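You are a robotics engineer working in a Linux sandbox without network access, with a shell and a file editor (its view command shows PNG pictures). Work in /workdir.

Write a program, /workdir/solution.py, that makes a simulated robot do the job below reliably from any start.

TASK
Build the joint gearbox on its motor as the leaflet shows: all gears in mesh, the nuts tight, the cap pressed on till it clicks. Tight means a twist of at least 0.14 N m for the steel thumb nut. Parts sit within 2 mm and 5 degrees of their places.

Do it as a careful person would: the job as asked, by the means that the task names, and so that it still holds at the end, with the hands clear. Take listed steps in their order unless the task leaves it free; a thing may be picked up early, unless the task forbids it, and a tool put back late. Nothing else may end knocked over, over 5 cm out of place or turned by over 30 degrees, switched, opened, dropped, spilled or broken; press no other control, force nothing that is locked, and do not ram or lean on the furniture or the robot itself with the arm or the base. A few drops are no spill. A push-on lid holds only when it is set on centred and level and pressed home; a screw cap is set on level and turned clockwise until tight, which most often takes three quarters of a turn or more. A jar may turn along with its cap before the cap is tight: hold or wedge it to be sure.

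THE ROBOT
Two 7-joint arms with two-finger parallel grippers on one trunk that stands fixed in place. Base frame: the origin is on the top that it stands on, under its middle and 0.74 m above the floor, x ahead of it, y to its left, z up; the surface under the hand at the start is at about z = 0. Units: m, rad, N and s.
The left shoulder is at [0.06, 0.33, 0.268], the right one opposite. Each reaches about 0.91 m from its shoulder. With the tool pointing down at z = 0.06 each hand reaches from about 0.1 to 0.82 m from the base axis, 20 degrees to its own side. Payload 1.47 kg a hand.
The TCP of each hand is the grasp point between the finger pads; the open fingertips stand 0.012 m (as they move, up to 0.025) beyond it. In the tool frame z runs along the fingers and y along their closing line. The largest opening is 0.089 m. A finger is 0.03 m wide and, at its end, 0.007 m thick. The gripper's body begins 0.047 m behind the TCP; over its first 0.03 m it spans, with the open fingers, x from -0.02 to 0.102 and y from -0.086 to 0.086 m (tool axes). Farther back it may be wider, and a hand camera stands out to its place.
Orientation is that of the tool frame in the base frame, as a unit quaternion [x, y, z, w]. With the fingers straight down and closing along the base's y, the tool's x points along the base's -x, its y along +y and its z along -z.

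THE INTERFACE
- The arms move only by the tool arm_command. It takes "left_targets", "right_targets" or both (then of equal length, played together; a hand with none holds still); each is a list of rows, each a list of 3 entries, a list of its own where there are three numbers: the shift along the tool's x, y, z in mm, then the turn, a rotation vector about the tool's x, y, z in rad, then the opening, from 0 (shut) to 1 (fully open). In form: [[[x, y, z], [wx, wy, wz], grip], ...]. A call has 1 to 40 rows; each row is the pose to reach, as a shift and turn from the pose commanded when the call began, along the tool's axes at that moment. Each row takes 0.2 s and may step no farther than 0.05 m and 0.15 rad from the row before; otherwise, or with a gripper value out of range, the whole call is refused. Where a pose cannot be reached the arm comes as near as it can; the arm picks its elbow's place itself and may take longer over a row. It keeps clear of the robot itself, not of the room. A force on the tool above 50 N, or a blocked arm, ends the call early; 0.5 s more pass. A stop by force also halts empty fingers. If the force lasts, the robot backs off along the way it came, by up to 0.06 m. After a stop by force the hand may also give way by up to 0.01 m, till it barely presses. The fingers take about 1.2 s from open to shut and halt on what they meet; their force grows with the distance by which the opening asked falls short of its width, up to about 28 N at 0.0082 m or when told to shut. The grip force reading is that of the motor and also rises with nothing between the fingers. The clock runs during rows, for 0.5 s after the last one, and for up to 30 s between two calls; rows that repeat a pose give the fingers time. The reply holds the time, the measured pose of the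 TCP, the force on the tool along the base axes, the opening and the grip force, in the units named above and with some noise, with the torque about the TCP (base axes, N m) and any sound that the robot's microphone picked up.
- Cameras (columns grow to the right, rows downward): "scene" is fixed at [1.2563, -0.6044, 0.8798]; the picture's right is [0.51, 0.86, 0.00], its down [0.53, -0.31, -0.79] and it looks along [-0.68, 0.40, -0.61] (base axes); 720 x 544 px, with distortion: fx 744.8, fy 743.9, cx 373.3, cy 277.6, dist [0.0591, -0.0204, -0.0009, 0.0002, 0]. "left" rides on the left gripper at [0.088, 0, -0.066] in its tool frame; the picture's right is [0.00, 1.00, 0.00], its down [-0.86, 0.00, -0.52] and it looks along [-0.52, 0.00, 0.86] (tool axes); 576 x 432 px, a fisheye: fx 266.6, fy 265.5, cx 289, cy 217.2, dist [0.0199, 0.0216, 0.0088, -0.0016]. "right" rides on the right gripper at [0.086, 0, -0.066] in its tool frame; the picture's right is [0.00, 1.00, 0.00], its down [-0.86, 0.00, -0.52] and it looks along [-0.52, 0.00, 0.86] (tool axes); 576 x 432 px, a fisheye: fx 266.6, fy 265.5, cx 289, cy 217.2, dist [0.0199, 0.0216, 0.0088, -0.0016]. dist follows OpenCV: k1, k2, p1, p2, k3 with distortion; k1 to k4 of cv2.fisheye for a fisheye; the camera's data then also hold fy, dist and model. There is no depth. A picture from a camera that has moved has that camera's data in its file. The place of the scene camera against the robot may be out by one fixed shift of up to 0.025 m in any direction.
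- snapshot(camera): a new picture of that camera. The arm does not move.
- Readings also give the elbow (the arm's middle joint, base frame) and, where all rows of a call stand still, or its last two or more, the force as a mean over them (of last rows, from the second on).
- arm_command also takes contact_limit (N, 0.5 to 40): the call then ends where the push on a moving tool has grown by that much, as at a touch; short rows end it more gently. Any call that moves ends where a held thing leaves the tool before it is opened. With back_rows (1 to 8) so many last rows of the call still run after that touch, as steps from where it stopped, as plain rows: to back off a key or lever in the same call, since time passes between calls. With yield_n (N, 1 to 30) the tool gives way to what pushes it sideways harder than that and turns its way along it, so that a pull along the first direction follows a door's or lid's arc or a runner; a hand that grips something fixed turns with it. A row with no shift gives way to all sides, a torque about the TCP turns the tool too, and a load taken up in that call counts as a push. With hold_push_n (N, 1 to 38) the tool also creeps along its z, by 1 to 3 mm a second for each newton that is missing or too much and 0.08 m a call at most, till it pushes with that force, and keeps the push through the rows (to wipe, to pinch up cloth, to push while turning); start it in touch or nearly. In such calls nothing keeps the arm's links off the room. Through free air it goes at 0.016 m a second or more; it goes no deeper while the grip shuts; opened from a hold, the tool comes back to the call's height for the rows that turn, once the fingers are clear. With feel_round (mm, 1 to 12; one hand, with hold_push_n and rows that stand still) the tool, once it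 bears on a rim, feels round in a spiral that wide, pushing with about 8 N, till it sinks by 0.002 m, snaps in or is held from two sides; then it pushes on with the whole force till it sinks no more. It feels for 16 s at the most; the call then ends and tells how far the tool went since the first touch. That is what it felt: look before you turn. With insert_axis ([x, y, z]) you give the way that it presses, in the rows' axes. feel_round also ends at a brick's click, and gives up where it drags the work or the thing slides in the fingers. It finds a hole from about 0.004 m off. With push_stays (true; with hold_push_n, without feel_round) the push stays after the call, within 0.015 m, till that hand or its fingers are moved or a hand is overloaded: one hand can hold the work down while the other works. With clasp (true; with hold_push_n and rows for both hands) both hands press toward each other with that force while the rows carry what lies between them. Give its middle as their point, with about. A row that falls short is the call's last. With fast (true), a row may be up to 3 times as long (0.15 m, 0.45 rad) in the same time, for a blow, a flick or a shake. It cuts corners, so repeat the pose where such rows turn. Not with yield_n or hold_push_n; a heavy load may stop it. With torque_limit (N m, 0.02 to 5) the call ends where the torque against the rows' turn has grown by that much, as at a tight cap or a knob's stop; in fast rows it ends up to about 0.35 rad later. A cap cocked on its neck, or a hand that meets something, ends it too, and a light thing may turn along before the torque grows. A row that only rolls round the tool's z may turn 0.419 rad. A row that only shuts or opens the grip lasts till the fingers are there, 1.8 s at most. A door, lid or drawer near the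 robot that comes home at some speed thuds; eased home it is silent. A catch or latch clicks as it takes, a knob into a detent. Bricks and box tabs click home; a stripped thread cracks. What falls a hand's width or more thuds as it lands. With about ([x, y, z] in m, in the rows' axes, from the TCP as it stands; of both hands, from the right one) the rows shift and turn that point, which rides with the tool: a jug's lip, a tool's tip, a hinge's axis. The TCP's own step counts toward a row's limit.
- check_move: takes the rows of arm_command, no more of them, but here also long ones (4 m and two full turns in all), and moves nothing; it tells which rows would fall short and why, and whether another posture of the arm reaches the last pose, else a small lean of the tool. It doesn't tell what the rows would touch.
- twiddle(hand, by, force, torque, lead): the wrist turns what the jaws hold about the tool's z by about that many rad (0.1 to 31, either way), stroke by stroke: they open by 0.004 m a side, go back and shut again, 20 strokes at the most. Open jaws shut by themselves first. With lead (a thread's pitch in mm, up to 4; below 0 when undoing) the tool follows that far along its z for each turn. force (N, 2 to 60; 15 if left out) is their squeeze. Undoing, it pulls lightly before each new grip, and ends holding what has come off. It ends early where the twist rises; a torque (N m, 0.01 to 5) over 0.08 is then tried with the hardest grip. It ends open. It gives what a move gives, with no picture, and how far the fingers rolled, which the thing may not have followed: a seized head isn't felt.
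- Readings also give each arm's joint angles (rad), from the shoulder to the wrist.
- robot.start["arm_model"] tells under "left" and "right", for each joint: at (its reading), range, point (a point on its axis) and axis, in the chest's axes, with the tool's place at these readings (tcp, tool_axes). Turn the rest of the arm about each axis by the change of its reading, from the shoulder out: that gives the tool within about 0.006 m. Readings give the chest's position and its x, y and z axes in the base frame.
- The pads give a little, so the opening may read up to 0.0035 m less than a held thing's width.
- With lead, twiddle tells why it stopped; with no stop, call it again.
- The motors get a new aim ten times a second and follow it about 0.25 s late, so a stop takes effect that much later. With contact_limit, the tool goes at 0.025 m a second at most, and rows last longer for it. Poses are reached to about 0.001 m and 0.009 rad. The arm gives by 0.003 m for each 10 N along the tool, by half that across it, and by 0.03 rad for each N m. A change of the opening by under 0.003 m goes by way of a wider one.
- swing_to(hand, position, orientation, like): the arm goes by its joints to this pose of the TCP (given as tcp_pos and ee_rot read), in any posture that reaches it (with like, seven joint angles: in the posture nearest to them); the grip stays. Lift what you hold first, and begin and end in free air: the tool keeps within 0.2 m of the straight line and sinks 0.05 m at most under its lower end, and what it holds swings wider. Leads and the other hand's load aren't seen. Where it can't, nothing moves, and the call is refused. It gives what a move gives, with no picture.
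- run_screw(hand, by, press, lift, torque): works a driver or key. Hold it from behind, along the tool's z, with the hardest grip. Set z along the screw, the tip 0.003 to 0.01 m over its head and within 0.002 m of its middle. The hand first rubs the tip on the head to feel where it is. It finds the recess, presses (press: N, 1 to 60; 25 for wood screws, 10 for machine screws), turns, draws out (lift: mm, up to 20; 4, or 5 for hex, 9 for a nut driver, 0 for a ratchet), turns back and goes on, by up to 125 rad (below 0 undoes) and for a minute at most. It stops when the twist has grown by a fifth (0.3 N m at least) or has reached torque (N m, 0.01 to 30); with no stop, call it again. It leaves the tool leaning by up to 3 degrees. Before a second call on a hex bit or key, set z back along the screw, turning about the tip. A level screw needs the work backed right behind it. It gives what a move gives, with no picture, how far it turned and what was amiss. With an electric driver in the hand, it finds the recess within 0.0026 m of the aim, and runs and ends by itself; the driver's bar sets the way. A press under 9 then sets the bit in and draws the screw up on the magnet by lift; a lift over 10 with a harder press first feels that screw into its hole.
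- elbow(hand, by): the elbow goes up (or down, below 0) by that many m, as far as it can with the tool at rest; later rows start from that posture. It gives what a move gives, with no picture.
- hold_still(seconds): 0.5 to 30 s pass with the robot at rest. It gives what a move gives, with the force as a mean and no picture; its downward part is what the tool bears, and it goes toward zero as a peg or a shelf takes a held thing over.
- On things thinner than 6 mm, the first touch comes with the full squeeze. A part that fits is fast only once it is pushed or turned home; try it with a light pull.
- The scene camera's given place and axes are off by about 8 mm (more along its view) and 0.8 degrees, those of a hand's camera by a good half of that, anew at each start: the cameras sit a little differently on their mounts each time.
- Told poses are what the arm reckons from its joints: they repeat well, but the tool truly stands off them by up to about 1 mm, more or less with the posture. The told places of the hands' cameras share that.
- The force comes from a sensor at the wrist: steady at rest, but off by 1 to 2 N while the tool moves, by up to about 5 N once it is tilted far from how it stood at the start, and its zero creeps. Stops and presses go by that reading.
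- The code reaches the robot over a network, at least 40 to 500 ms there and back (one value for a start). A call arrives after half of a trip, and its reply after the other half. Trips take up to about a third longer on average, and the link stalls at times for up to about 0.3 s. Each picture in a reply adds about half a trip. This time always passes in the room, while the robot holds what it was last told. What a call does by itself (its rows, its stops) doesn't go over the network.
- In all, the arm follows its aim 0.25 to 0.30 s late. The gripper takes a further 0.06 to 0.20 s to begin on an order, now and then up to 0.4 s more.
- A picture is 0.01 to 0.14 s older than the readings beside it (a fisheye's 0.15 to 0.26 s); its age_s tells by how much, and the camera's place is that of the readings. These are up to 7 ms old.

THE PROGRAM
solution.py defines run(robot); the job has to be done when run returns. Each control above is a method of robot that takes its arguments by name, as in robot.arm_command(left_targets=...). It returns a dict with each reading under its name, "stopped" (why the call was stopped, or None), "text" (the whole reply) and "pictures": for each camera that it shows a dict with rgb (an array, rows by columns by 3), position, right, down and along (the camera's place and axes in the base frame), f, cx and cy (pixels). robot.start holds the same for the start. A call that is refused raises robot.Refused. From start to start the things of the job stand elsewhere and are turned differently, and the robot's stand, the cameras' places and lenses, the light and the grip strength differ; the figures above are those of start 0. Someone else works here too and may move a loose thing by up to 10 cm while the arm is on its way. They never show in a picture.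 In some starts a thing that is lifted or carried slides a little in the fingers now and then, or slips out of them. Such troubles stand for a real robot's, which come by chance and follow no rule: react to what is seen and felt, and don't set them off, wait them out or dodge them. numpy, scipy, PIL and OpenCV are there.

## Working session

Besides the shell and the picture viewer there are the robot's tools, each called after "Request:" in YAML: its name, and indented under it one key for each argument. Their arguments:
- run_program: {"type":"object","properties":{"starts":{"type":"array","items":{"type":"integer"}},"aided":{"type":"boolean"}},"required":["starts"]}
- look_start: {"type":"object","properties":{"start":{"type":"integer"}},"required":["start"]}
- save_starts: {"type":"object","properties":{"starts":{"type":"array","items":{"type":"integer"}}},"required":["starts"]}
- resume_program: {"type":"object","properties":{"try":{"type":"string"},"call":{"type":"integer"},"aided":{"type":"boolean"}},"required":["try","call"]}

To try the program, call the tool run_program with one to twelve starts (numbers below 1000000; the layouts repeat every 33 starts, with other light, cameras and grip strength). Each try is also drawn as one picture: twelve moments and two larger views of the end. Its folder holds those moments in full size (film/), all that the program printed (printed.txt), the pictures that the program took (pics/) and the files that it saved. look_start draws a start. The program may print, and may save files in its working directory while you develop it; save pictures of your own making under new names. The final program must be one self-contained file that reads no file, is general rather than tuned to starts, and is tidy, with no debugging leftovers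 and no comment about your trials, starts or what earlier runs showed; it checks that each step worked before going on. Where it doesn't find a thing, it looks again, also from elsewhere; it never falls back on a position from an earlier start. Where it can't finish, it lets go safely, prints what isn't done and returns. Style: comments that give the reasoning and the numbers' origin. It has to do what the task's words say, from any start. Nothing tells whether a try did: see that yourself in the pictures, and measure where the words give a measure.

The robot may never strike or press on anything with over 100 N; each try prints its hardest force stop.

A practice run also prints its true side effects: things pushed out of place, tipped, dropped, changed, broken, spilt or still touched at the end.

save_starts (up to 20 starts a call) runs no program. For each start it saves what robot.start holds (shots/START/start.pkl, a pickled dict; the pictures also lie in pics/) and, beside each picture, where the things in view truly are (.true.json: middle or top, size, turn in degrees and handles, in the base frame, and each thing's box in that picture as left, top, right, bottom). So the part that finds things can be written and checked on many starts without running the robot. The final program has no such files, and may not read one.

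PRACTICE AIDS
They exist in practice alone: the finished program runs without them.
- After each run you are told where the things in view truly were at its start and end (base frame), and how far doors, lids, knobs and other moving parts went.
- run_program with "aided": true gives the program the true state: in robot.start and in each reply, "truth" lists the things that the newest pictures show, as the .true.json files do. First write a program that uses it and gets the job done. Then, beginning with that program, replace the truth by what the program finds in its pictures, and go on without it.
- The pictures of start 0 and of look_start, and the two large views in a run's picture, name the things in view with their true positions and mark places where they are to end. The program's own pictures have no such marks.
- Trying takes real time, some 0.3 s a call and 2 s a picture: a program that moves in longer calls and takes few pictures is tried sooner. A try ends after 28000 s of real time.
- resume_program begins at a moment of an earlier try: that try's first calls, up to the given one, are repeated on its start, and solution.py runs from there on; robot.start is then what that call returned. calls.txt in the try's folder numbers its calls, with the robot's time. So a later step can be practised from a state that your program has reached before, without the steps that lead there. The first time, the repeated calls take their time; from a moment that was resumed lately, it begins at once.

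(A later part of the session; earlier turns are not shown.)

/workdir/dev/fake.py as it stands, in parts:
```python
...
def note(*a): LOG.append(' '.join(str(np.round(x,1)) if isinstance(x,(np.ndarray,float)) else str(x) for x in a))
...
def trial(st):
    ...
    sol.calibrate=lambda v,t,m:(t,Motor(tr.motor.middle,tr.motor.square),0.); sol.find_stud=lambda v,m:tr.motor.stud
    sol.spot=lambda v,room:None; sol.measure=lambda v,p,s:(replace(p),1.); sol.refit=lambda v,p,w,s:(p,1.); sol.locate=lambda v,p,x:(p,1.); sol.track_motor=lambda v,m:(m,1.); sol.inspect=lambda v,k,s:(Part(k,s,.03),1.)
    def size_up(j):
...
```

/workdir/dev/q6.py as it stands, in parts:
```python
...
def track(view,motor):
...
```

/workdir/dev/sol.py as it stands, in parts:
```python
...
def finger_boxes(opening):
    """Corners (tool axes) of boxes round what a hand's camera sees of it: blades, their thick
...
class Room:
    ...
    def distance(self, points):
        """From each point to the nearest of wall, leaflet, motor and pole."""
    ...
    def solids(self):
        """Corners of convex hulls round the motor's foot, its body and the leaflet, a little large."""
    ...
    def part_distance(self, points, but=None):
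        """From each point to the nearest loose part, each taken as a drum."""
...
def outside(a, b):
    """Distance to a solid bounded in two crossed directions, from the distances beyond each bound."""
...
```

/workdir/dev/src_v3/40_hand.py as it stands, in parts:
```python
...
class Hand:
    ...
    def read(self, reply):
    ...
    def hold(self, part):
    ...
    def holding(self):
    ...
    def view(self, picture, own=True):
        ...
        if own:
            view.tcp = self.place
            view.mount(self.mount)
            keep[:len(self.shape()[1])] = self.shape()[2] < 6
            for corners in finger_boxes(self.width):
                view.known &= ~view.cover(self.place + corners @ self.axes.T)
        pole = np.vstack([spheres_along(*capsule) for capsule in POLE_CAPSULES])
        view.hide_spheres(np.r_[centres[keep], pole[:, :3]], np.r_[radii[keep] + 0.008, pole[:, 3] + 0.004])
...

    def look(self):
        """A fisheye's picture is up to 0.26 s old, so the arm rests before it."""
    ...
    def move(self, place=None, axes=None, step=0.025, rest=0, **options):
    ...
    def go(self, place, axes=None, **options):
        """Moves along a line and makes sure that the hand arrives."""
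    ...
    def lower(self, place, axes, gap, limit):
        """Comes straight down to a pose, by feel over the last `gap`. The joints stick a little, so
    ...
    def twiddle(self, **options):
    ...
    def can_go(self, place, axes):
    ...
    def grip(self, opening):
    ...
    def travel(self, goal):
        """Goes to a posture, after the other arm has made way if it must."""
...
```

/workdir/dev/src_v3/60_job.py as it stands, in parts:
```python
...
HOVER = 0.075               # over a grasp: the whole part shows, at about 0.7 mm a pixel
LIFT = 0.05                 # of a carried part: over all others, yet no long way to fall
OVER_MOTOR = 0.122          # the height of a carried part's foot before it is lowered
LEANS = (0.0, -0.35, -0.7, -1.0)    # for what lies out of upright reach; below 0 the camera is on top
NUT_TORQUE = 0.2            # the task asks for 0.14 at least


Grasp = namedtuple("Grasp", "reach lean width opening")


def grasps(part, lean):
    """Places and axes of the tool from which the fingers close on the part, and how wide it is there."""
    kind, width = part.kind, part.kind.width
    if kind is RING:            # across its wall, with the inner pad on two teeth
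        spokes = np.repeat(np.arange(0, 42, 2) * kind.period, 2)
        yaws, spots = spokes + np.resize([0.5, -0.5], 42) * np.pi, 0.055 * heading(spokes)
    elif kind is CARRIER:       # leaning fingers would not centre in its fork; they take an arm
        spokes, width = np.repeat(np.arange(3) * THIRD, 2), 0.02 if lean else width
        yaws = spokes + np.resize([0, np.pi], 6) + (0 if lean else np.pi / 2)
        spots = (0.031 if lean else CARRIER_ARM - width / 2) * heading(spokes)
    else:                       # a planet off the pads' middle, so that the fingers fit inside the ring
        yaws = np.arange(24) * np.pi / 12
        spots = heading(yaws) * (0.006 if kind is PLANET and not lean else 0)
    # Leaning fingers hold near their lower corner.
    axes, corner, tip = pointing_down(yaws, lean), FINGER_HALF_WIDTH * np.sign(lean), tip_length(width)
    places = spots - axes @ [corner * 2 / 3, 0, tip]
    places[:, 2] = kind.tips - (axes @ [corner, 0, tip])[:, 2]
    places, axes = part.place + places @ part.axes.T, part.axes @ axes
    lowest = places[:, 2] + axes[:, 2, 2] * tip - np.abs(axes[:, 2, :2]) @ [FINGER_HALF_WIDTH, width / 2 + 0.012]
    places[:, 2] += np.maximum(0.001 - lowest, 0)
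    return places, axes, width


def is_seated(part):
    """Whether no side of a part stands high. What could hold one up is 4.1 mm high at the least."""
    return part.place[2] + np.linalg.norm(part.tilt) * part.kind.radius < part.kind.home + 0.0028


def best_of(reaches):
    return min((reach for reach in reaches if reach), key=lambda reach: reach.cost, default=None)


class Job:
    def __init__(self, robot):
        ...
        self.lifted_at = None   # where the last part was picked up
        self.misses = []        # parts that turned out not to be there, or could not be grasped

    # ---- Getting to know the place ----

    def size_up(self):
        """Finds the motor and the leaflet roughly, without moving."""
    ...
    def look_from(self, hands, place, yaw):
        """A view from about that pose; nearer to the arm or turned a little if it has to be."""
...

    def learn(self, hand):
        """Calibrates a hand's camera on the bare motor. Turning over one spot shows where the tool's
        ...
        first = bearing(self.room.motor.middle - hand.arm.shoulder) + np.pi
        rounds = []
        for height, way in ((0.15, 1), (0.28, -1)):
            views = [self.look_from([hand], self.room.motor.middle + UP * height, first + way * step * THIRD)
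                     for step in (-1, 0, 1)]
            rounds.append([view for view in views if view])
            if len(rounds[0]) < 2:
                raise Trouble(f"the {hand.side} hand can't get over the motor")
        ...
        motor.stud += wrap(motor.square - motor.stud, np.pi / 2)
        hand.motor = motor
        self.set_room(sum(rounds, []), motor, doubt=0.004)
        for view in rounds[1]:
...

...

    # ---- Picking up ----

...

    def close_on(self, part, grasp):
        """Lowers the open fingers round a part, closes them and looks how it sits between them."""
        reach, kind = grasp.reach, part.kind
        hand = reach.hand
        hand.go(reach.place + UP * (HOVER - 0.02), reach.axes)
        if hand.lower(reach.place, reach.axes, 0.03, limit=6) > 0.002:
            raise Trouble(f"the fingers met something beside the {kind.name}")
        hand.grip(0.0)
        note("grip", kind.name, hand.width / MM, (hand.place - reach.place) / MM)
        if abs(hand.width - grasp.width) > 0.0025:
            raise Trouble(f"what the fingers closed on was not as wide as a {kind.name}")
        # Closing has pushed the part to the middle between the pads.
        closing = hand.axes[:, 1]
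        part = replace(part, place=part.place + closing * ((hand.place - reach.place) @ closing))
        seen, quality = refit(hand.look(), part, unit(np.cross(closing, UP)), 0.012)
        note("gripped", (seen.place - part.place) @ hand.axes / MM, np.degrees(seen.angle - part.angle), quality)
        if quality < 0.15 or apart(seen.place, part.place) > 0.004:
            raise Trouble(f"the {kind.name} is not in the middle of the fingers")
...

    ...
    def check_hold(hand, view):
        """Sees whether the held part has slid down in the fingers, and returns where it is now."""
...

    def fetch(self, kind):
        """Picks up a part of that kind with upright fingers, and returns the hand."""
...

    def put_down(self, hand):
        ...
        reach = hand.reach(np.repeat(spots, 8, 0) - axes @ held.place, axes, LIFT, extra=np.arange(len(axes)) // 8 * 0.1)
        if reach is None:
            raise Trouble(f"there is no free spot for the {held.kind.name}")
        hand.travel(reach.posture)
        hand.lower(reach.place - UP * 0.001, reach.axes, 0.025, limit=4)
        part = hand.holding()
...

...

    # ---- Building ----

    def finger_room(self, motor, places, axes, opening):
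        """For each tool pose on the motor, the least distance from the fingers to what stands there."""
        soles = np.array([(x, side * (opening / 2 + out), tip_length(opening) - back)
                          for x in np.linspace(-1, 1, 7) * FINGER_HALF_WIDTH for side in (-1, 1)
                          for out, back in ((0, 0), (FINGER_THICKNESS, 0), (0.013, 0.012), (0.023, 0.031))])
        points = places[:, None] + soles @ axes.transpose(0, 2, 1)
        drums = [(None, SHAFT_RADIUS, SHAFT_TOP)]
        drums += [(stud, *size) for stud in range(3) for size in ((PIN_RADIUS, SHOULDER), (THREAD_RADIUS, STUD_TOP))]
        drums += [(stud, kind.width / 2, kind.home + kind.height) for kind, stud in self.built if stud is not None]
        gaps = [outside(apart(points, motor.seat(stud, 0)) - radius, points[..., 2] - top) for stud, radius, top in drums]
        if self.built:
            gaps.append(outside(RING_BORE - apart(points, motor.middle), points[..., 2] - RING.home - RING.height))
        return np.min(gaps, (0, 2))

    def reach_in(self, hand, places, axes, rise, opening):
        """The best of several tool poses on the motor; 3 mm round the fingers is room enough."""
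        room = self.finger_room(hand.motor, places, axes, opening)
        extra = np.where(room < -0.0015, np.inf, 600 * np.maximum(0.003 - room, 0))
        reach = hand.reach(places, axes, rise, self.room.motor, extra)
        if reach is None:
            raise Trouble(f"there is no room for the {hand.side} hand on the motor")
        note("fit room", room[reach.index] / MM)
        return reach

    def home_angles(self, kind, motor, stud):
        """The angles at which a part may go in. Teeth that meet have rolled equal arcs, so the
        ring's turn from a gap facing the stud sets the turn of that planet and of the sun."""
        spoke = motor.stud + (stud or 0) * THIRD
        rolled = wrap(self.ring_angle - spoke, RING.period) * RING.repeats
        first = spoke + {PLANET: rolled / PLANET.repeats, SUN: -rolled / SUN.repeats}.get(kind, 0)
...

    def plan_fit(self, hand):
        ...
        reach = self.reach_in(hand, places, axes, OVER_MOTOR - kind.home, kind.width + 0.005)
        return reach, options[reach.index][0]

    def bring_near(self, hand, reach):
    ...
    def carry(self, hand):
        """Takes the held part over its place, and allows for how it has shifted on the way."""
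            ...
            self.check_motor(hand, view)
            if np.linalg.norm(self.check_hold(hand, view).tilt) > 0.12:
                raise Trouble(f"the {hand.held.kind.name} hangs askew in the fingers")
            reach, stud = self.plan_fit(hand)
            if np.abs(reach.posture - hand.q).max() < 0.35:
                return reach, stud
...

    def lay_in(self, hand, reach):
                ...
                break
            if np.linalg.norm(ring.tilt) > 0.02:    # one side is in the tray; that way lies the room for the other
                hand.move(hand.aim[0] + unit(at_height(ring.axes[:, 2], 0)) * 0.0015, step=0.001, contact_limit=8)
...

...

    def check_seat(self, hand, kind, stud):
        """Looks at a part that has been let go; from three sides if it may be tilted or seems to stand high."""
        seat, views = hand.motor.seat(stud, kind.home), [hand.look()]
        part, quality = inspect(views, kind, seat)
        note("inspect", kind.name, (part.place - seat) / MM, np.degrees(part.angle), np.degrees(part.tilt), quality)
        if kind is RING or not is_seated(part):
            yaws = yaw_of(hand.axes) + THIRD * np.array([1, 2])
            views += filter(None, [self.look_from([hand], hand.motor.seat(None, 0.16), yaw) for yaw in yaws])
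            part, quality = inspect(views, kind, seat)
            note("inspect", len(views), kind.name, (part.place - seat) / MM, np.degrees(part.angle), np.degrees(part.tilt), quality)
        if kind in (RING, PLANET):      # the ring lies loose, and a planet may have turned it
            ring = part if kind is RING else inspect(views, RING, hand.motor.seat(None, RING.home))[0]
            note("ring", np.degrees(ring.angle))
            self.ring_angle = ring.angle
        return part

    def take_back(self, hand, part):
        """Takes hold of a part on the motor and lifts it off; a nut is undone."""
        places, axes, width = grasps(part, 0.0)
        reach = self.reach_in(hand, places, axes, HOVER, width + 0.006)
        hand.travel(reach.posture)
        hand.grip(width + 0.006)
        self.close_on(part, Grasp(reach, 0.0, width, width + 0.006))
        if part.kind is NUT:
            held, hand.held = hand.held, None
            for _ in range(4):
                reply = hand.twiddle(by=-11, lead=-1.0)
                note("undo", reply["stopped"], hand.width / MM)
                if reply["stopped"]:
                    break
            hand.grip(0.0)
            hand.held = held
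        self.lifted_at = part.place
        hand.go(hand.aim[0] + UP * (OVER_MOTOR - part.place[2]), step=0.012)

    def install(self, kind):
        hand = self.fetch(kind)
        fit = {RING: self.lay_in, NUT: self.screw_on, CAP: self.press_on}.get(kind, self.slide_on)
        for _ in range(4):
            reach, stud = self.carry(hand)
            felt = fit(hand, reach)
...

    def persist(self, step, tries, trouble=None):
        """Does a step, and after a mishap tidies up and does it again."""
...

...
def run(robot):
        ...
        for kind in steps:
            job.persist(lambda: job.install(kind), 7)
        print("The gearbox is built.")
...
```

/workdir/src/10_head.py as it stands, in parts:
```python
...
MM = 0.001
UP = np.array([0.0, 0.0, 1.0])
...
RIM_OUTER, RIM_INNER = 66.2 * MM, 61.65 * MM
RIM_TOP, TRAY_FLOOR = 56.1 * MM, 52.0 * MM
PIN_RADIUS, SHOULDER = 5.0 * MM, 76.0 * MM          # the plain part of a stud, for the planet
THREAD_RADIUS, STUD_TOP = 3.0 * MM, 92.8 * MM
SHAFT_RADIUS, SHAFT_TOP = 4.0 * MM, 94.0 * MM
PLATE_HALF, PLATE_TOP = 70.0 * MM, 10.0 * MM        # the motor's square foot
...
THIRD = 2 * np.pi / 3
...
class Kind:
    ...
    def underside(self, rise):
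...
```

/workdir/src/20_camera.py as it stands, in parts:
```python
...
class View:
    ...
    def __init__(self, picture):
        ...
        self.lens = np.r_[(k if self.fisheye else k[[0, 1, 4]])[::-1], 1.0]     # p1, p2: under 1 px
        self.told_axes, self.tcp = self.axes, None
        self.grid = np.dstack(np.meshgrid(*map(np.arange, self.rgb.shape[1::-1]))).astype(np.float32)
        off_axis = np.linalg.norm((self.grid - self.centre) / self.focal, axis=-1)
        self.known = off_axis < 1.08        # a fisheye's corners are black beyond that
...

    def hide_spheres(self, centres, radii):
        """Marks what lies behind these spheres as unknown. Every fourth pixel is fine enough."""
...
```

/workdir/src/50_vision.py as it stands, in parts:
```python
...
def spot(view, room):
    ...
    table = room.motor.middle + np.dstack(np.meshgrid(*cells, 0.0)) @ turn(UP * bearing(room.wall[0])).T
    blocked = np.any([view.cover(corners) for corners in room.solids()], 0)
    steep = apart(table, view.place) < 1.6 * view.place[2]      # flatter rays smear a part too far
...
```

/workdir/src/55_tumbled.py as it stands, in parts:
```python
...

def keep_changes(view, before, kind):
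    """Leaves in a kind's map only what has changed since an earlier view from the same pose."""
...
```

View /workdir/pics/motor.png

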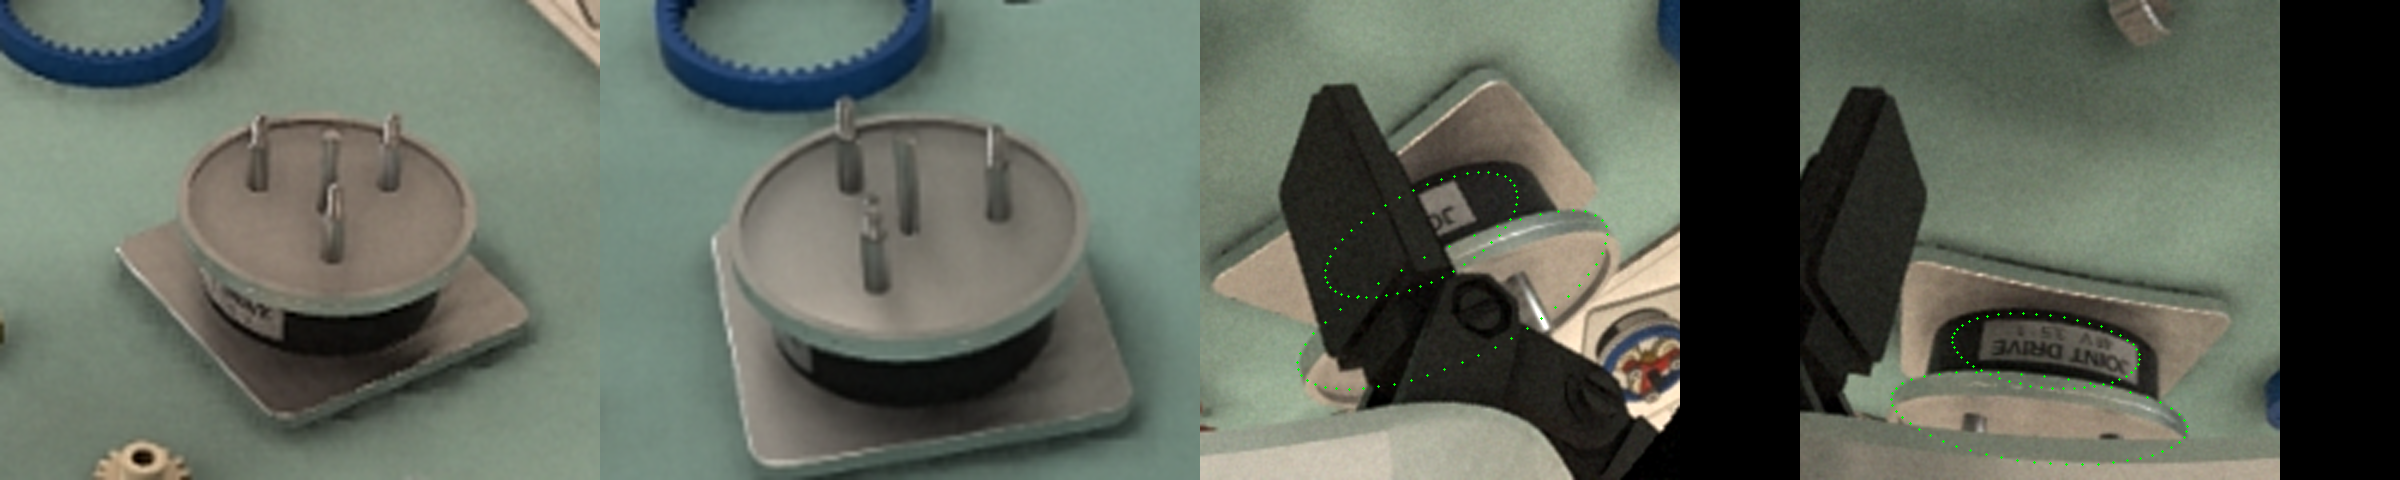

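```bash
cd /workdir; python - <<'E'
p='src/60_job.py'; s=open(p).read()
def sub(a,b,new):
    global s
    i=s.index(a); j=s.index(b,i); s=s[:i]+new+s[j:]
def rep(a,b):
    global s
    assert s.count(a)==1,(a,s.count(a)); s=s.replace(a,b)

sub('LEANS = ','def is_seated','''LEANS = (0.0, -0.35, -0.7, -1.0)    # for what lies out of upright reach; below 0 the camera is on top
LEAN_LIMITS = (-1.03, 0.63)         # beyond them the gripper's motor or its camera meets the table
NUT_TORQUE = 0.2            # the task asks for 0.14 at least

Grasp = namedtuple("Grasp", "reach style width opening")


def top_grasps(part, lean, offset=0.0):
    """Places and axes of the tool from which the fingers close on the part from over its top, and how
    wide it is there. `offset` moves it off the middle of the pads."""
    kind, width, tips = part.kind, part.kind.width, part.kind.tips
    if kind is RING:            # across its wall, with the inner pad on two teeth
        spokes = np.repeat(np.arange(0, 42, 2) * kind.period, 2)
        yaws, spots = spokes + np.resize([0.5, -0.5], 42) * np.pi, 0.055 * heading(spokes)
    elif kind is CARRIER:       # leaning fingers would not centre in its fork; they take an arm
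        by_arm = bool(lean or offset)
        spokes, width = np.repeat(np.arange(3) * THIRD, 2), 0.02 if by_arm else width
        yaws = spokes + np.resize([0, np.pi], 6) + (0 if by_arm else np.pi / 2)
        spots = (0.031 + abs(offset) if by_arm else CARRIER_ARM - width / 2) * heading(spokes)
        tips = tips if part.standing else 0.001
    else:                       # a planet off the pads' middle, so that the fingers fit inside the ring
        yaws = np.arange(24) * np.pi / 12
        spots = heading(yaws) * (offset or 0.006 * (kind is PLANET and not lean))
    # Leaning fingers hold near their lower corner.
    axes, corner, tip = pointing_down(yaws, lean), FINGER_HALF_WIDTH * np.sign(lean), tip_length(width)
    places = spots - axes @ [corner * 2 / 3, 0, tip]
    places[:, 2] = tips - (axes @ [corner, 0, tip])[:, 2]
    places, axes = part.place + places @ part.axes.T, part.axes @ axes
    lowest = places[:, 2] + axes[:, 2, 2] * tip - np.abs(axes[:, 2, :2]) @ [FINGER_HALF_WIDTH, width / 2 + 0.012]
    places[:, 2] += np.maximum(0.001 - lowest, 0)
    level = np.abs(axes[:, 2, 1]) < 0.25        # or a finger would land on the part as it comes down
    return places[level], axes[level], width


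def side_grasps(part, lean, turns, offset=0.0):
    """The same for a toppled part: across its widest drum, with the hand turned by `turns` from the
    bearing of its axis. Leaning the hand the other way then turns it toward upright."""
    (radius, low, high), axis = DRUMS[part.kind][0], part.axes[:, 2]
    waist, tip = part.place + axis * (low + high) / 2, tip_length(2 * radius)
    # The pads reach well past the waist, but their lower corner stays 1 mm over the ground.
    depth = 0.3 * radius
    spare = waist[2] - part.lowest - 0.001 - depth * np.cos(lean)
    shift = offset or np.sign(lean) * max(FINGER_HALF_WIDTH - spare / max(abs(np.sin(lean)), 1e-3), 0)
    axes = pointing_down(bearing(axis) + (np.arange(12) * np.pi / 6 if abs(axis[2]) > 0.95 else np.array(turns)), lean)
    return waist - axes @ [shift, 0, tip - depth], axes, 2 * radius


def grasps(part):
    """All styles of grasp, the best first. The last ones are only good for getting a part out of a corner."""
    styles, offsets = [], (0.01, -0.01)
    if part.kind not in DRUMS or part.slope < 0.6:
        styles += [top_grasps(part, lean) for lean in LEANS] + [top_grasps(part, 0.0, offset) for offset in offsets]
    if part.kind in DRUMS and not part.standing:
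        styles += [side_grasps(part, lean, [np.pi * (lean > 0)]) for lean in (*LEAN_LIMITS, -0.7, 0.3)]
        styles += [side_grasps(part, 0.0, [0, np.pi], offset) for offset in (0.0, *offsets)]
        styles += [side_grasps(part, lean, np.arange(12) * np.pi / 6) for lean in LEANS]
    return styles


''')
rep("part.place[2] + np.linalg.norm(part.tilt) * part.kind.radius","part.place[2] + part.slope * part.kind.radius")
rep('''        self.misses = []        # parts that turned out not to be there, or could not be grasped
''','''        self.misses = []        # parts that turned out not to be there, or could not be grasped
        self.tumbled = set()    # kinds of which a part may no longer stand upright
        self.gallery = []       # (hand, posture, view) of the motor as it was after the last step
        self.stray = None       # a part that has, or may have, fallen on the motor
''')
rep('''    def learn(self, hand):''','''    def survey(self, hand, yaws):
        """Views of the motor from about these sides. They are kept, to show later what has fallen on it."""
        views = []
        for yaw in yaws:
            view = self.look_from([hand], self.room.motor.seat(None, 0.16), yaw)
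            if view:
                views.append((hand, hand.q, view))
        return views

    def learn(self, hand):''')
rep('''        rounds = []
        for height, way in ((0.15, 1), (0.28, -1)):
            views = [self.look_from([hand], self.room.motor.middle + UP * height, first + way * step * THIRD)
                     for step in (-1, 0, 1)]
            rounds.append([view for view in views if view])
''','''        rounds = []
        for height, way in ((0.15, 1), (0.28, -1)):
            rounds.append(self.circle_round([hand], self.room.motor.middle + UP * height, first + way * THIRD * np.arange(-1, 2)))
''')
sub('    def survey(','    def learn(','''    def circle_round(self, hands, place, yaws, back=0.0):
        """Views from these sides, with the hand that far `back` from the place."""
        views = [self.look_from(hands, place - back * heading(yaw), yaw) for yaw in yaws]
        return [view for view in views if view]

''')
rep("        hand.motor = motor\n","        hand.motor, self.gallery = motor, rounds[0]\n")
rep("self.gallery = []       # (hand, posture, view) of the motor as it was after the last step","self.gallery = []       # views of the motor as it was after the last step")
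rep("doubt=0.004)","doubt=0.003)")

sub('    # ---- Picking up ----','    def close_on','''    def examine(self, part):
        """Finds out from four sides how a part lies that may have tumbled."""
        kind, room = part.kind, self.room
        part.trust = min(part.trust, 10 * kind.radius + 0.3)       # any new sighting counts for more
        yaws = bearing(room.motor.middle - part.place) + np.pi / 4 + np.arange(4) * np.pi / 2
        views = self.circle_round(self.hands, at_height(part.place, 0.07 + kind.radius / 2), yaws, back=0.02)
        for view in views:
            spot(view, room)
            view.maps[kind][view.covered(room.solids())] = np.nan
        part = self.sighted(kind, part.middle)
        if part:
            seen, quality = identify(views, part, 0.014, (-0.001, 0.016)) if views else (part, 0.0)
            note("examined", len(views), kind.name, seen.middle / MM, "slope", np.degrees(seen.slope), "az", np.degrees(bearing(seen.axes[:, 2])), "low", seen.lowest / MM, quality)
            if quality > 0.2:
                room.parts[room.parts.index(part)] = replace(seen, trust=part.trust + 0.5)
            else:
                self.misses.append(part)

    def find_stray(self):
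        """Takes the last views of the motor again, and sees whether a part has come to lie on it."""
        kind, room, pairs = self.stray.kind, self.room, []
        for before in self.gallery:
            before.hand.travel(before.posture)
            before.hand.grip(before.opening)
            pairs.append((before.hand.look(), before))
        part, quality = find_fallen(pairs, kind, self.gallery[0].hand.motor)
        note("stray", kind.name, *((part.middle / MM, "slope", np.degrees(part.slope), "az", np.degrees(bearing(part.axes[:, 2])), "low", part.lowest / MM) if part else ()), quality)
        room.parts.remove(self.stray)
        self.stray = replace(part, trust=self.stray.trust) if quality > 0.15 else None
        if self.stray:
            room.parts = [other for other in room.parts if not overlap(part, other)] + [self.stray]

    def sighted(self, kind, place):
        near = [part for part in self.room.parts if part.kind is kind and apart(part.middle, place) < 0.03]
        return min(near, key=lambda part: apart(part.middle, place), default=None)

    # ---- Picking up ----

    def plan_grasp(self, part):
        """The best way to grasp a part; with 7 mm of play a side, if there is room for that."""
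        for (style, (places, axes, width)), play in itertools.product(enumerate(grasps(part)), (0.007, 0.003)):
            opening = width + 2 * play
            reach = best_of(self.reach_in(hand, places, axes, HOVER, opening) if part is self.stray
                            else hand.reach(places, axes, HOVER, part, opening=opening) for hand in self.hands)
            if reach:
                return Grasp(reach, style, width, opening)
        return None

    def measure_below(self, hand, part):
        """Measures a part once more from over it, as things get moved. Returns None if it is not as expected."""
        kind, room, view = part.kind, self.room, hand.look()
        spot(view, room)
        part = self.sighted(kind, part.middle)
        if part is None or (kind in self.tumbled and not part.examined):
            note("gone", kind.name)
            return None
        seen, quality = measure(view, part, 0.009) if part.standing else track(view, part)
        note("measured", hand.side, kind.name, seen.middle / MM, np.degrees(seen.angle), np.degrees(seen.slope), quality)
        if quality < (0.15 if part.examined else 0.35):
            self.misses.append(part)
            self.tumbled.add(kind)
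            part.examined = False
            return None
        seen.examined = part.examined
        room.parts[room.parts.index(part)] = seen
        if kind is CARRIER and seen.standing and seen.place[2] > 0 and all(other.kind is not BLOCK for other in room.parts):
            room.parts.append(Part(BLOCK, at_height(seen.place, 0), trust=np.inf))
        return seen

    def approach(self, kind):
        """Brings an open hand over a part of that kind. Returns the part and how to grasp it."""
        for _ in range(16):
            part = self.search(kind)
            if kind in self.tumbled and not part.examined:
                self.find_stray() if part is self.stray else self.examine(part)
                continue
            grasp = self.plan_grasp(part)
            try:
                if grasp is None:
                    raise NoWay
                hand = grasp.reach.hand
                hand.travel(grasp.reach.posture)
            except NoWay:
                note("no grasp", kind.name, part.place / MM, grasp is None)
                self.misses.append(part)
                continue
            note("style", grasp.style, hand.side, grasp.opening / MM)
            hand.grip(grasp.opening)
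            if part is self.stray:
                return part, grasp
            part = self.measure_below(hand, part)
            if part and grasp.style < len(grasps(part)):
                places, axes, _ = grasps(part)[grasp.style]
                close = (apart(places, hand.place) < 0.03) & (np.linalg.norm(rotvec(hand.axes.T @ axes), axis=1) < 0.3)
                reach = hand.reach(places[close], axes[close], HOVER, part, opening=grasp.opening)
                if reach and hand.can_go(reach.place, reach.axes):
                    return part, grasp._replace(reach=reach)
        raise Trouble(f"no {kind.name} could be measured")

''')
sub('    def close_on','        # Closing has pushed','''    def close_on(self, part, grasp):
        """Lowers the open fingers round a part, closes them and looks how it sits between them. One
        that has tumbled is known less well, and only has to be held."""
        reach, kind = grasp.reach, part.kind
        hand, exact = reach.hand, part.standing and part is not self.stray
        part.examined = False       # from now on it may get pushed about
        hand.go(reach.place + UP * (HOVER - 0.02), reach.axes)
        high = hand.lower(reach.place, reach.axes, 0.03, limit=6)
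        if high > (0.002 if exact else 0.006):
            raise Trouble(f"the fingers met something beside the {kind.name}")
        if high > 0.002:
            hand.move(hand.aim[0] + UP * 0.001)
        hand.grip(0.0)
        note("grip", kind.name, hand.width / MM, (hand.place - reach.place) / MM)
        if abs(hand.width - grasp.width) > (0.0025 if exact else 0.48 * grasp.width):
            raise Trouble(f"what the fingers closed on was not as wide as a {kind.name}")
''')
rep('''        seen, quality = refit(hand.look(), part, unit(np.cross(closing, UP)), 0.012)
''','''        if not exact:
            return hand.hold(part)
        seen, quality = refit(hand.look(), part, unit(np.cross(closing, UP)), 0.012)
''')
sub('    def fetch','    # ---- Building','''    def lift(self, hand):
        """Raises what has just been grasped; with care from the motor, where it may be caught."""
        part = hand.holding()
        outward = at_height(part.middle - self.room.motor.middle, 0)
        under_tray = RIM_OUTER + part.kind.radius + 0.003 - np.linalg.norm(outward)
        if part.middle[2] > TRAY_FLOOR - 0.01:
            return hand.go(hand.aim[0] + UP * (OVER_MOTOR - part.lowest), step=0.005, contact_limit=10)
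        if under_tray > 0:
            hand.go(hand.aim[0] + unit(outward) * under_tray + UP * 0.004, step=0.005, contact_limit=10)
        hand.go(hand.aim[0] + UP * LIFT, step=0.012)

    def fetch(self, kind):
        """Picks up an upright part of that kind with upright fingers, and returns the hand. One that
        can't be taken so is first set down where it can."""
        for _ in range(10):
            part, grasp = self.approach(kind)
            hand, ready = grasp.reach.hand, part.standing and part is not self.stray and grasp.style == 0
            self.close_on(part, grasp)
            self.room.parts.remove(part)
            self.lifted_at, self.stray = part.place, None
            self.lift(hand)
            if ready:
                return hand
            self.put_down(hand)
        raise Trouble(f"the {kind.name} could not be stood upright within reach")

    def put_down(self, hand):
        """Sets the held part on a free spot within easy reach, as near to upright as the hand can lean."""
        held, kind, room = hand.held, hand.held.kind, self.room
        grid = np.array(list(itertools.product(np.arange(-0.3, 0.31, 0.03), repeat=2)))
        spots = room.motor.middle + np.c_[grid, np.zeros(len(grid))] @ turn(UP * room.motor.square).T
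        free = np.minimum(room.distance(spots + UP * 0.01), room.part_distance(spots)) - kind.radius
        worth = np.minimum(free, 0.09) * 10 - np.abs(apart(spots, hand.arm.shoulder) - 0.45) - apart(spots, hand.place) / 2
        spots = np.repeat(spots[np.argsort(-worth)[:12]], 8, 0)
        axis = held.axes[:, 2]
        lean = np.clip(wrap(np.arctan2(-axis[0], -axis[2]) - np.mean(LEAN_LIMITS)) + np.mean(LEAN_LIMITS), *LEAN_LIMITS)
        axes = pointing_down(np.arange(len(spots)) * np.pi / 4, lean)
        middles = axes @ (held.place + axis * kind.height / 2)
        places = spots - middles
        places[:, 2] = max(kind.underside((axes[0] @ axis)[2]) - middles[0, 2],
                           np.abs(axes[0, 2]) @ [FINGER_HALF_WIDTH, 0, tip_length(hand.width)])
        reach = hand.reach(places, axes, LIFT, extra=np.arange(len(spots)) // 8 * 0.1)
        if reach is None:
            raise Trouble(f"there is no free spot for the {kind.name}")
        hand.travel(reach.posture)
        high = hand.lower(reach.place - UP * 0.002, reach.axes, 0.025, limit=4)
        part = hand.holding()
        note("put down", kind.name, part.middle / MM, "lean", lean, "slope", np.degrees(part.slope), "low", part.lowest / MM, "high", high / MM)
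        room.parts.append(Part(kind, at_height(part.middle, 0), part.angle, trust=2 + 10 * kind.radius))
        self.let_go(hand, HOVER, play=0.006)

    @staticmethod
    def let_go(hand, rise, play=0.0025):
        """Opens just enough to be free, as room is short on the motor, and rises."""
        hand.held = None
        hand.grip(hand.width + 2 * play)
        hand.go(hand.aim[0] + UP * rise, step=0.012)

''')
sub('    def finger_room','    def home_angles','''    def finger_room(self, motor, places, axes, opening):
        """For each tool pose on the motor, the least distance from the fingers to what stands there.
        Surfaces that they are meant to come close over are taken 2 mm lower."""
        soles = np.array([(x, side * (opening / 2 + out), tip_length(opening) - back)
                          for x in np.linspace(-1, 1, 7) * FINGER_HALF_WIDTH for side in (-1, 1)
                          for out, back in ((0, 0), (FINGER_THICKNESS, 0), (0.013, 0.012), (0.023, 0.031))])
        points = places[:, None] + soles @ axes.transpose(0, 2, 1)
        drums = [(None, SHAFT_RADIUS, SHAFT_TOP), (None, RIM_OUTER, TRAY_FLOOR - 0.002)]
        drums += [(stud, *size) for stud in range(3) for size in ((PIN_RADIUS, SHOULDER), (THREAD_RADIUS, STUD_TOP))]
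        for kind, stud in self.built:
            drums += [(stud, radius, kind.home + top - 0.002 * (top == TEETH)) for radius, _, top in DRUMS.get(kind, ())]
            drums += [(arm, 0.01, NUT.home - 0.002) for arm in (None, 0, 1, 2) if kind is CARRIER]
        z, radial = points[..., 2], apart(points, motor.middle)
        square = np.abs((points - motor.middle) @ turn(UP * motor.square))[..., :2].max(-1)
        gaps = [outside(apart(points, motor.seat(stud, 0)) - radius, z - top) for stud, radius, top in drums]
        gaps.append(outside(square - PLATE_HALF, z - PLATE_TOP + 0.002))
        if self.built:
            gaps.append(outside(np.maximum(RING_BORE - radial, radial - RIM_OUTER), z - RING.home - RING.height))
        return np.min(gaps, (0, 2))

    def reach_in(self, hand, places, axes, rise, opening):
        """The best of several tool poses on the motor, or None; 3 mm round the fingers is room enough."""
        room = self.finger_room(hand.motor, places, axes, opening)
        extra = np.where(room < -0.0015, np.inf, 600 * np.maximum(0.003 - room, 0))
        reach = hand.reach(places, axes, rise, self.room.motor, extra, opening)
        if reach: note("fit room", room[reach.index] / MM)
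        return reach

''')
rep('''        return reach, options[reach.index][0]
''','''        if reach is None:
            raise Trouble(f"there is no room for the {hand.side} hand on the motor")
        return reach, options[reach.index][0]
''')
rep("if np.linalg.norm(self.check_hold(hand, view).tilt) > 0.12:","if self.check_hold(hand, view).slope > 0.12:")
rep("if np.abs(reach.posture - hand.q).max() < 0.35:","if apart(reach.place, hand.place) < 0.02 and np.linalg.norm(rotvec(hand.axes.T @ reach.axes)) < 0.35:")
rep("if np.linalg.norm(ring.tilt) > 0.02:","if ring.slope > 0.02:")
sub('    def check_seat','    def persist','''    def check_seat(self, hand, kind, stud):
        """Looks from three sides at a part that has been let go. Returns it and the views."""
        motor = hand.motor
        views = [hand.look()] + self.circle_round([hand], motor.seat(None, 0.16), yaw_of(hand.axes) + THIRD * np.array([1, 2]))
        seat = motor.seat(stud, kind.home)
        part, quality = inspect(views, kind, seat)
        note("inspect", len(views), kind.name, (part.place - seat) / MM, np.degrees(part.angle), np.degrees(part.tilt), quality)
        if kind in (RING, PLANET):      # the ring lies loose, and a planet may have turned it
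            ring = part if kind is RING else inspect(views, RING, motor.seat(None, RING.home))[0]
            note("ring", np.degrees(ring.angle))
            self.ring_angle = ring.angle
        return part, views

    def take_back(self, hand, part):
        """Takes hold of a part on the motor and lifts it off; a nut is undone."""
        places, axes, width = top_grasps(part, 0.0)
        reach = self.reach_in(hand, places, axes, HOVER, width + 0.006)
        if reach is None:
            raise Trouble(f"the {part.kind.name} stands high, and there is no room to take it back")
        hand.travel(reach.posture)
        hand.grip(width + 0.006)
        self.close_on(part, Grasp(reach, 0, width, width + 0.006))
        if part.kind is NUT:
            held, hand.held = hand.held, None
            for _ in range(4):
                reply = hand.twiddle(by=-11, lead=-1.0)
                note("undo", reply["stopped"], hand.width / MM)
                if reply["stopped"]:
                    break
            hand.grip(0.0)
            hand.held = held
        self.lifted_at = part.place
        self.lift(hand)

    def install(self, kind):
        hand = self.fetch(kind)
        fit = {RING: self.lay_in, NUT: self.screw_on, CAP: self.press_on}.get(kind, self.slide_on)
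        for _ in range(4):
            reach, stud = self.carry(hand)
            felt = fit(hand, reach)
            self.let_go(hand, 0.16 - hand.place[2])
            # A black cap among the nuts shows too poorly; its click says more.
            if felt and kind is CAP:
                return self.built.append((kind, stud))
            part, views = self.check_seat(hand, kind, stud)
            if felt and is_seated(part):
                self.gallery = views
                return self.built.append((kind, stud))
            note("TAKE BACK", felt)
            self.take_back(hand, part)
        raise Trouble(f"the {kind.name} does not go home")

    def recover(self, trouble):
        """Gets the hands empty and clear of things, and looks for what has been dropped."""
        if isinstance(trouble, Slip):
            self.tumbled.add(trouble.part.kind)
            self.room.parts = [part for part in self.room.parts if part is not self.stray]
            self.stray = Part(trouble.part.kind, self.room.motor.seat(None, TRAY_FLOOR), trust=10.0)
            self.room.parts.append(self.stray)
        for hand in self.hands:
            if not hand.held and hand.jaws == 0:
                hand.grip(hand.width + 0.008)
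            if hand.place[2] < 0.15 and hand.move(at_height(hand.place, 0.16), step=0.005, contact_limit=12):
                self.let_go(hand, 0.16 - hand.place[2])     # what it holds is caught
            if hand.held:
                self.put_down(hand)
        if isinstance(trouble, Slip):
            middle = at_height(self.lifted_at + trouble.part.place, 0.5) / 2
            for view in self.circle_round(self.hands, middle, bearing(self.room.motor.middle - middle) + np.array([0, 2, -2])):
                spot(view, self.room)

''')
rep("job.persist(lambda: job.install(kind), 7)","job.persist(lambda: job.install(kind), 12)")
open(p,'w').write(s)

p='src/55_tumbled.py'; s=open(p).read()
rep('def keep_changes','''def track(view, part):
    """Fits an examined part anew to one view, for where it lies; how it lies is taken as it was."""
    return fit_pose([view], part, 0.006, [part.lowest] * 2, [[band_round(part.axes[:, 2])[0], [part.slope] * 2]])


def keep_changes''')
open(p,'w').write(s)

p='src/20_camera.py'; s=open(p).read()
rep('''    def hide_spheres''','''    def covered(self, solids):
        return np.any([self.cover(corners) for corners in solids], 0)

    def hide_spheres''')
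rep("        self.told_axes, self.tcp = self.axes, None\n","        self.told_axes, self.tcp = self.axes, None\n        self.hand = self.posture = self.opening = None      # how it was taken, to take it again\n")
open(p,'w').write(s)
p='src/50_vision.py'; s=open(p).read()
rep("np.any([view.cover(corners) for corners in room.solids()], 0)","view.covered(room.solids())")
open(p,'w').write(s)
p='src/40_hand.py'; s=open(p).read()
rep("            view.tcp = self.place\n","            view.tcp, view.hand, view.posture, view.opening = self.place, self, self.q, self.jaws\n")
rep("            for corners in finger_boxes(self.width):\n                view.known &= ~view.cover(self.place + corners @ self.axes.T)\n","            view.known &= ~view.covered(self.place + corners @ self.axes.T for corners in finger_boxes(self.width))\n")
open(p,'w').write(s)
E
dev/mk.sh; cd dev; sed -i 's/sol.inspect=lambda/sol.identify=None; sol.inspect=lambda/' fake.py; sed -i "s/leans=\[.*/leans=[l.split()[1] for l in LOG if l.startswith('style') and l.split()[1]!='0']/" fake.py; OMP_NUM_THREADS=1 python fake.py 0 24 7
```

```text
The gearbox is built.
0 seen 10 built 10 {'swing': 51, 'rows': 848, 'look': 75} sweep 93 3s llllllrrrrr ['1'] rooms ['3.1', '2.8', '1.4', '2.2', '2.5', '3.9', '3.5', '5.1', '5.1', '4.0']
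The gearbox is built.
24 seen 10 built 10 {'swing': 52, 'rows': 1019, 'look': 79} sweep 96 4s lllllllllllrr ['1', '1', '2'] rooms ['7.9', '2.0', '1.6', '2.8', '2.5', '5.2', '5.1', '3.5', '4.1', '4.0']
The gearbox is built.
7 seen 10 built 10 {'swing': 58, 'rows': 811, 'look': 75} sweep 106 4s lllrlllrrrl ['2'] rooms ['7.7', '3.5', '3.4', '2.7', '1.3', '3.9', '4.1', '5.1', '5.1', '4.0']
```

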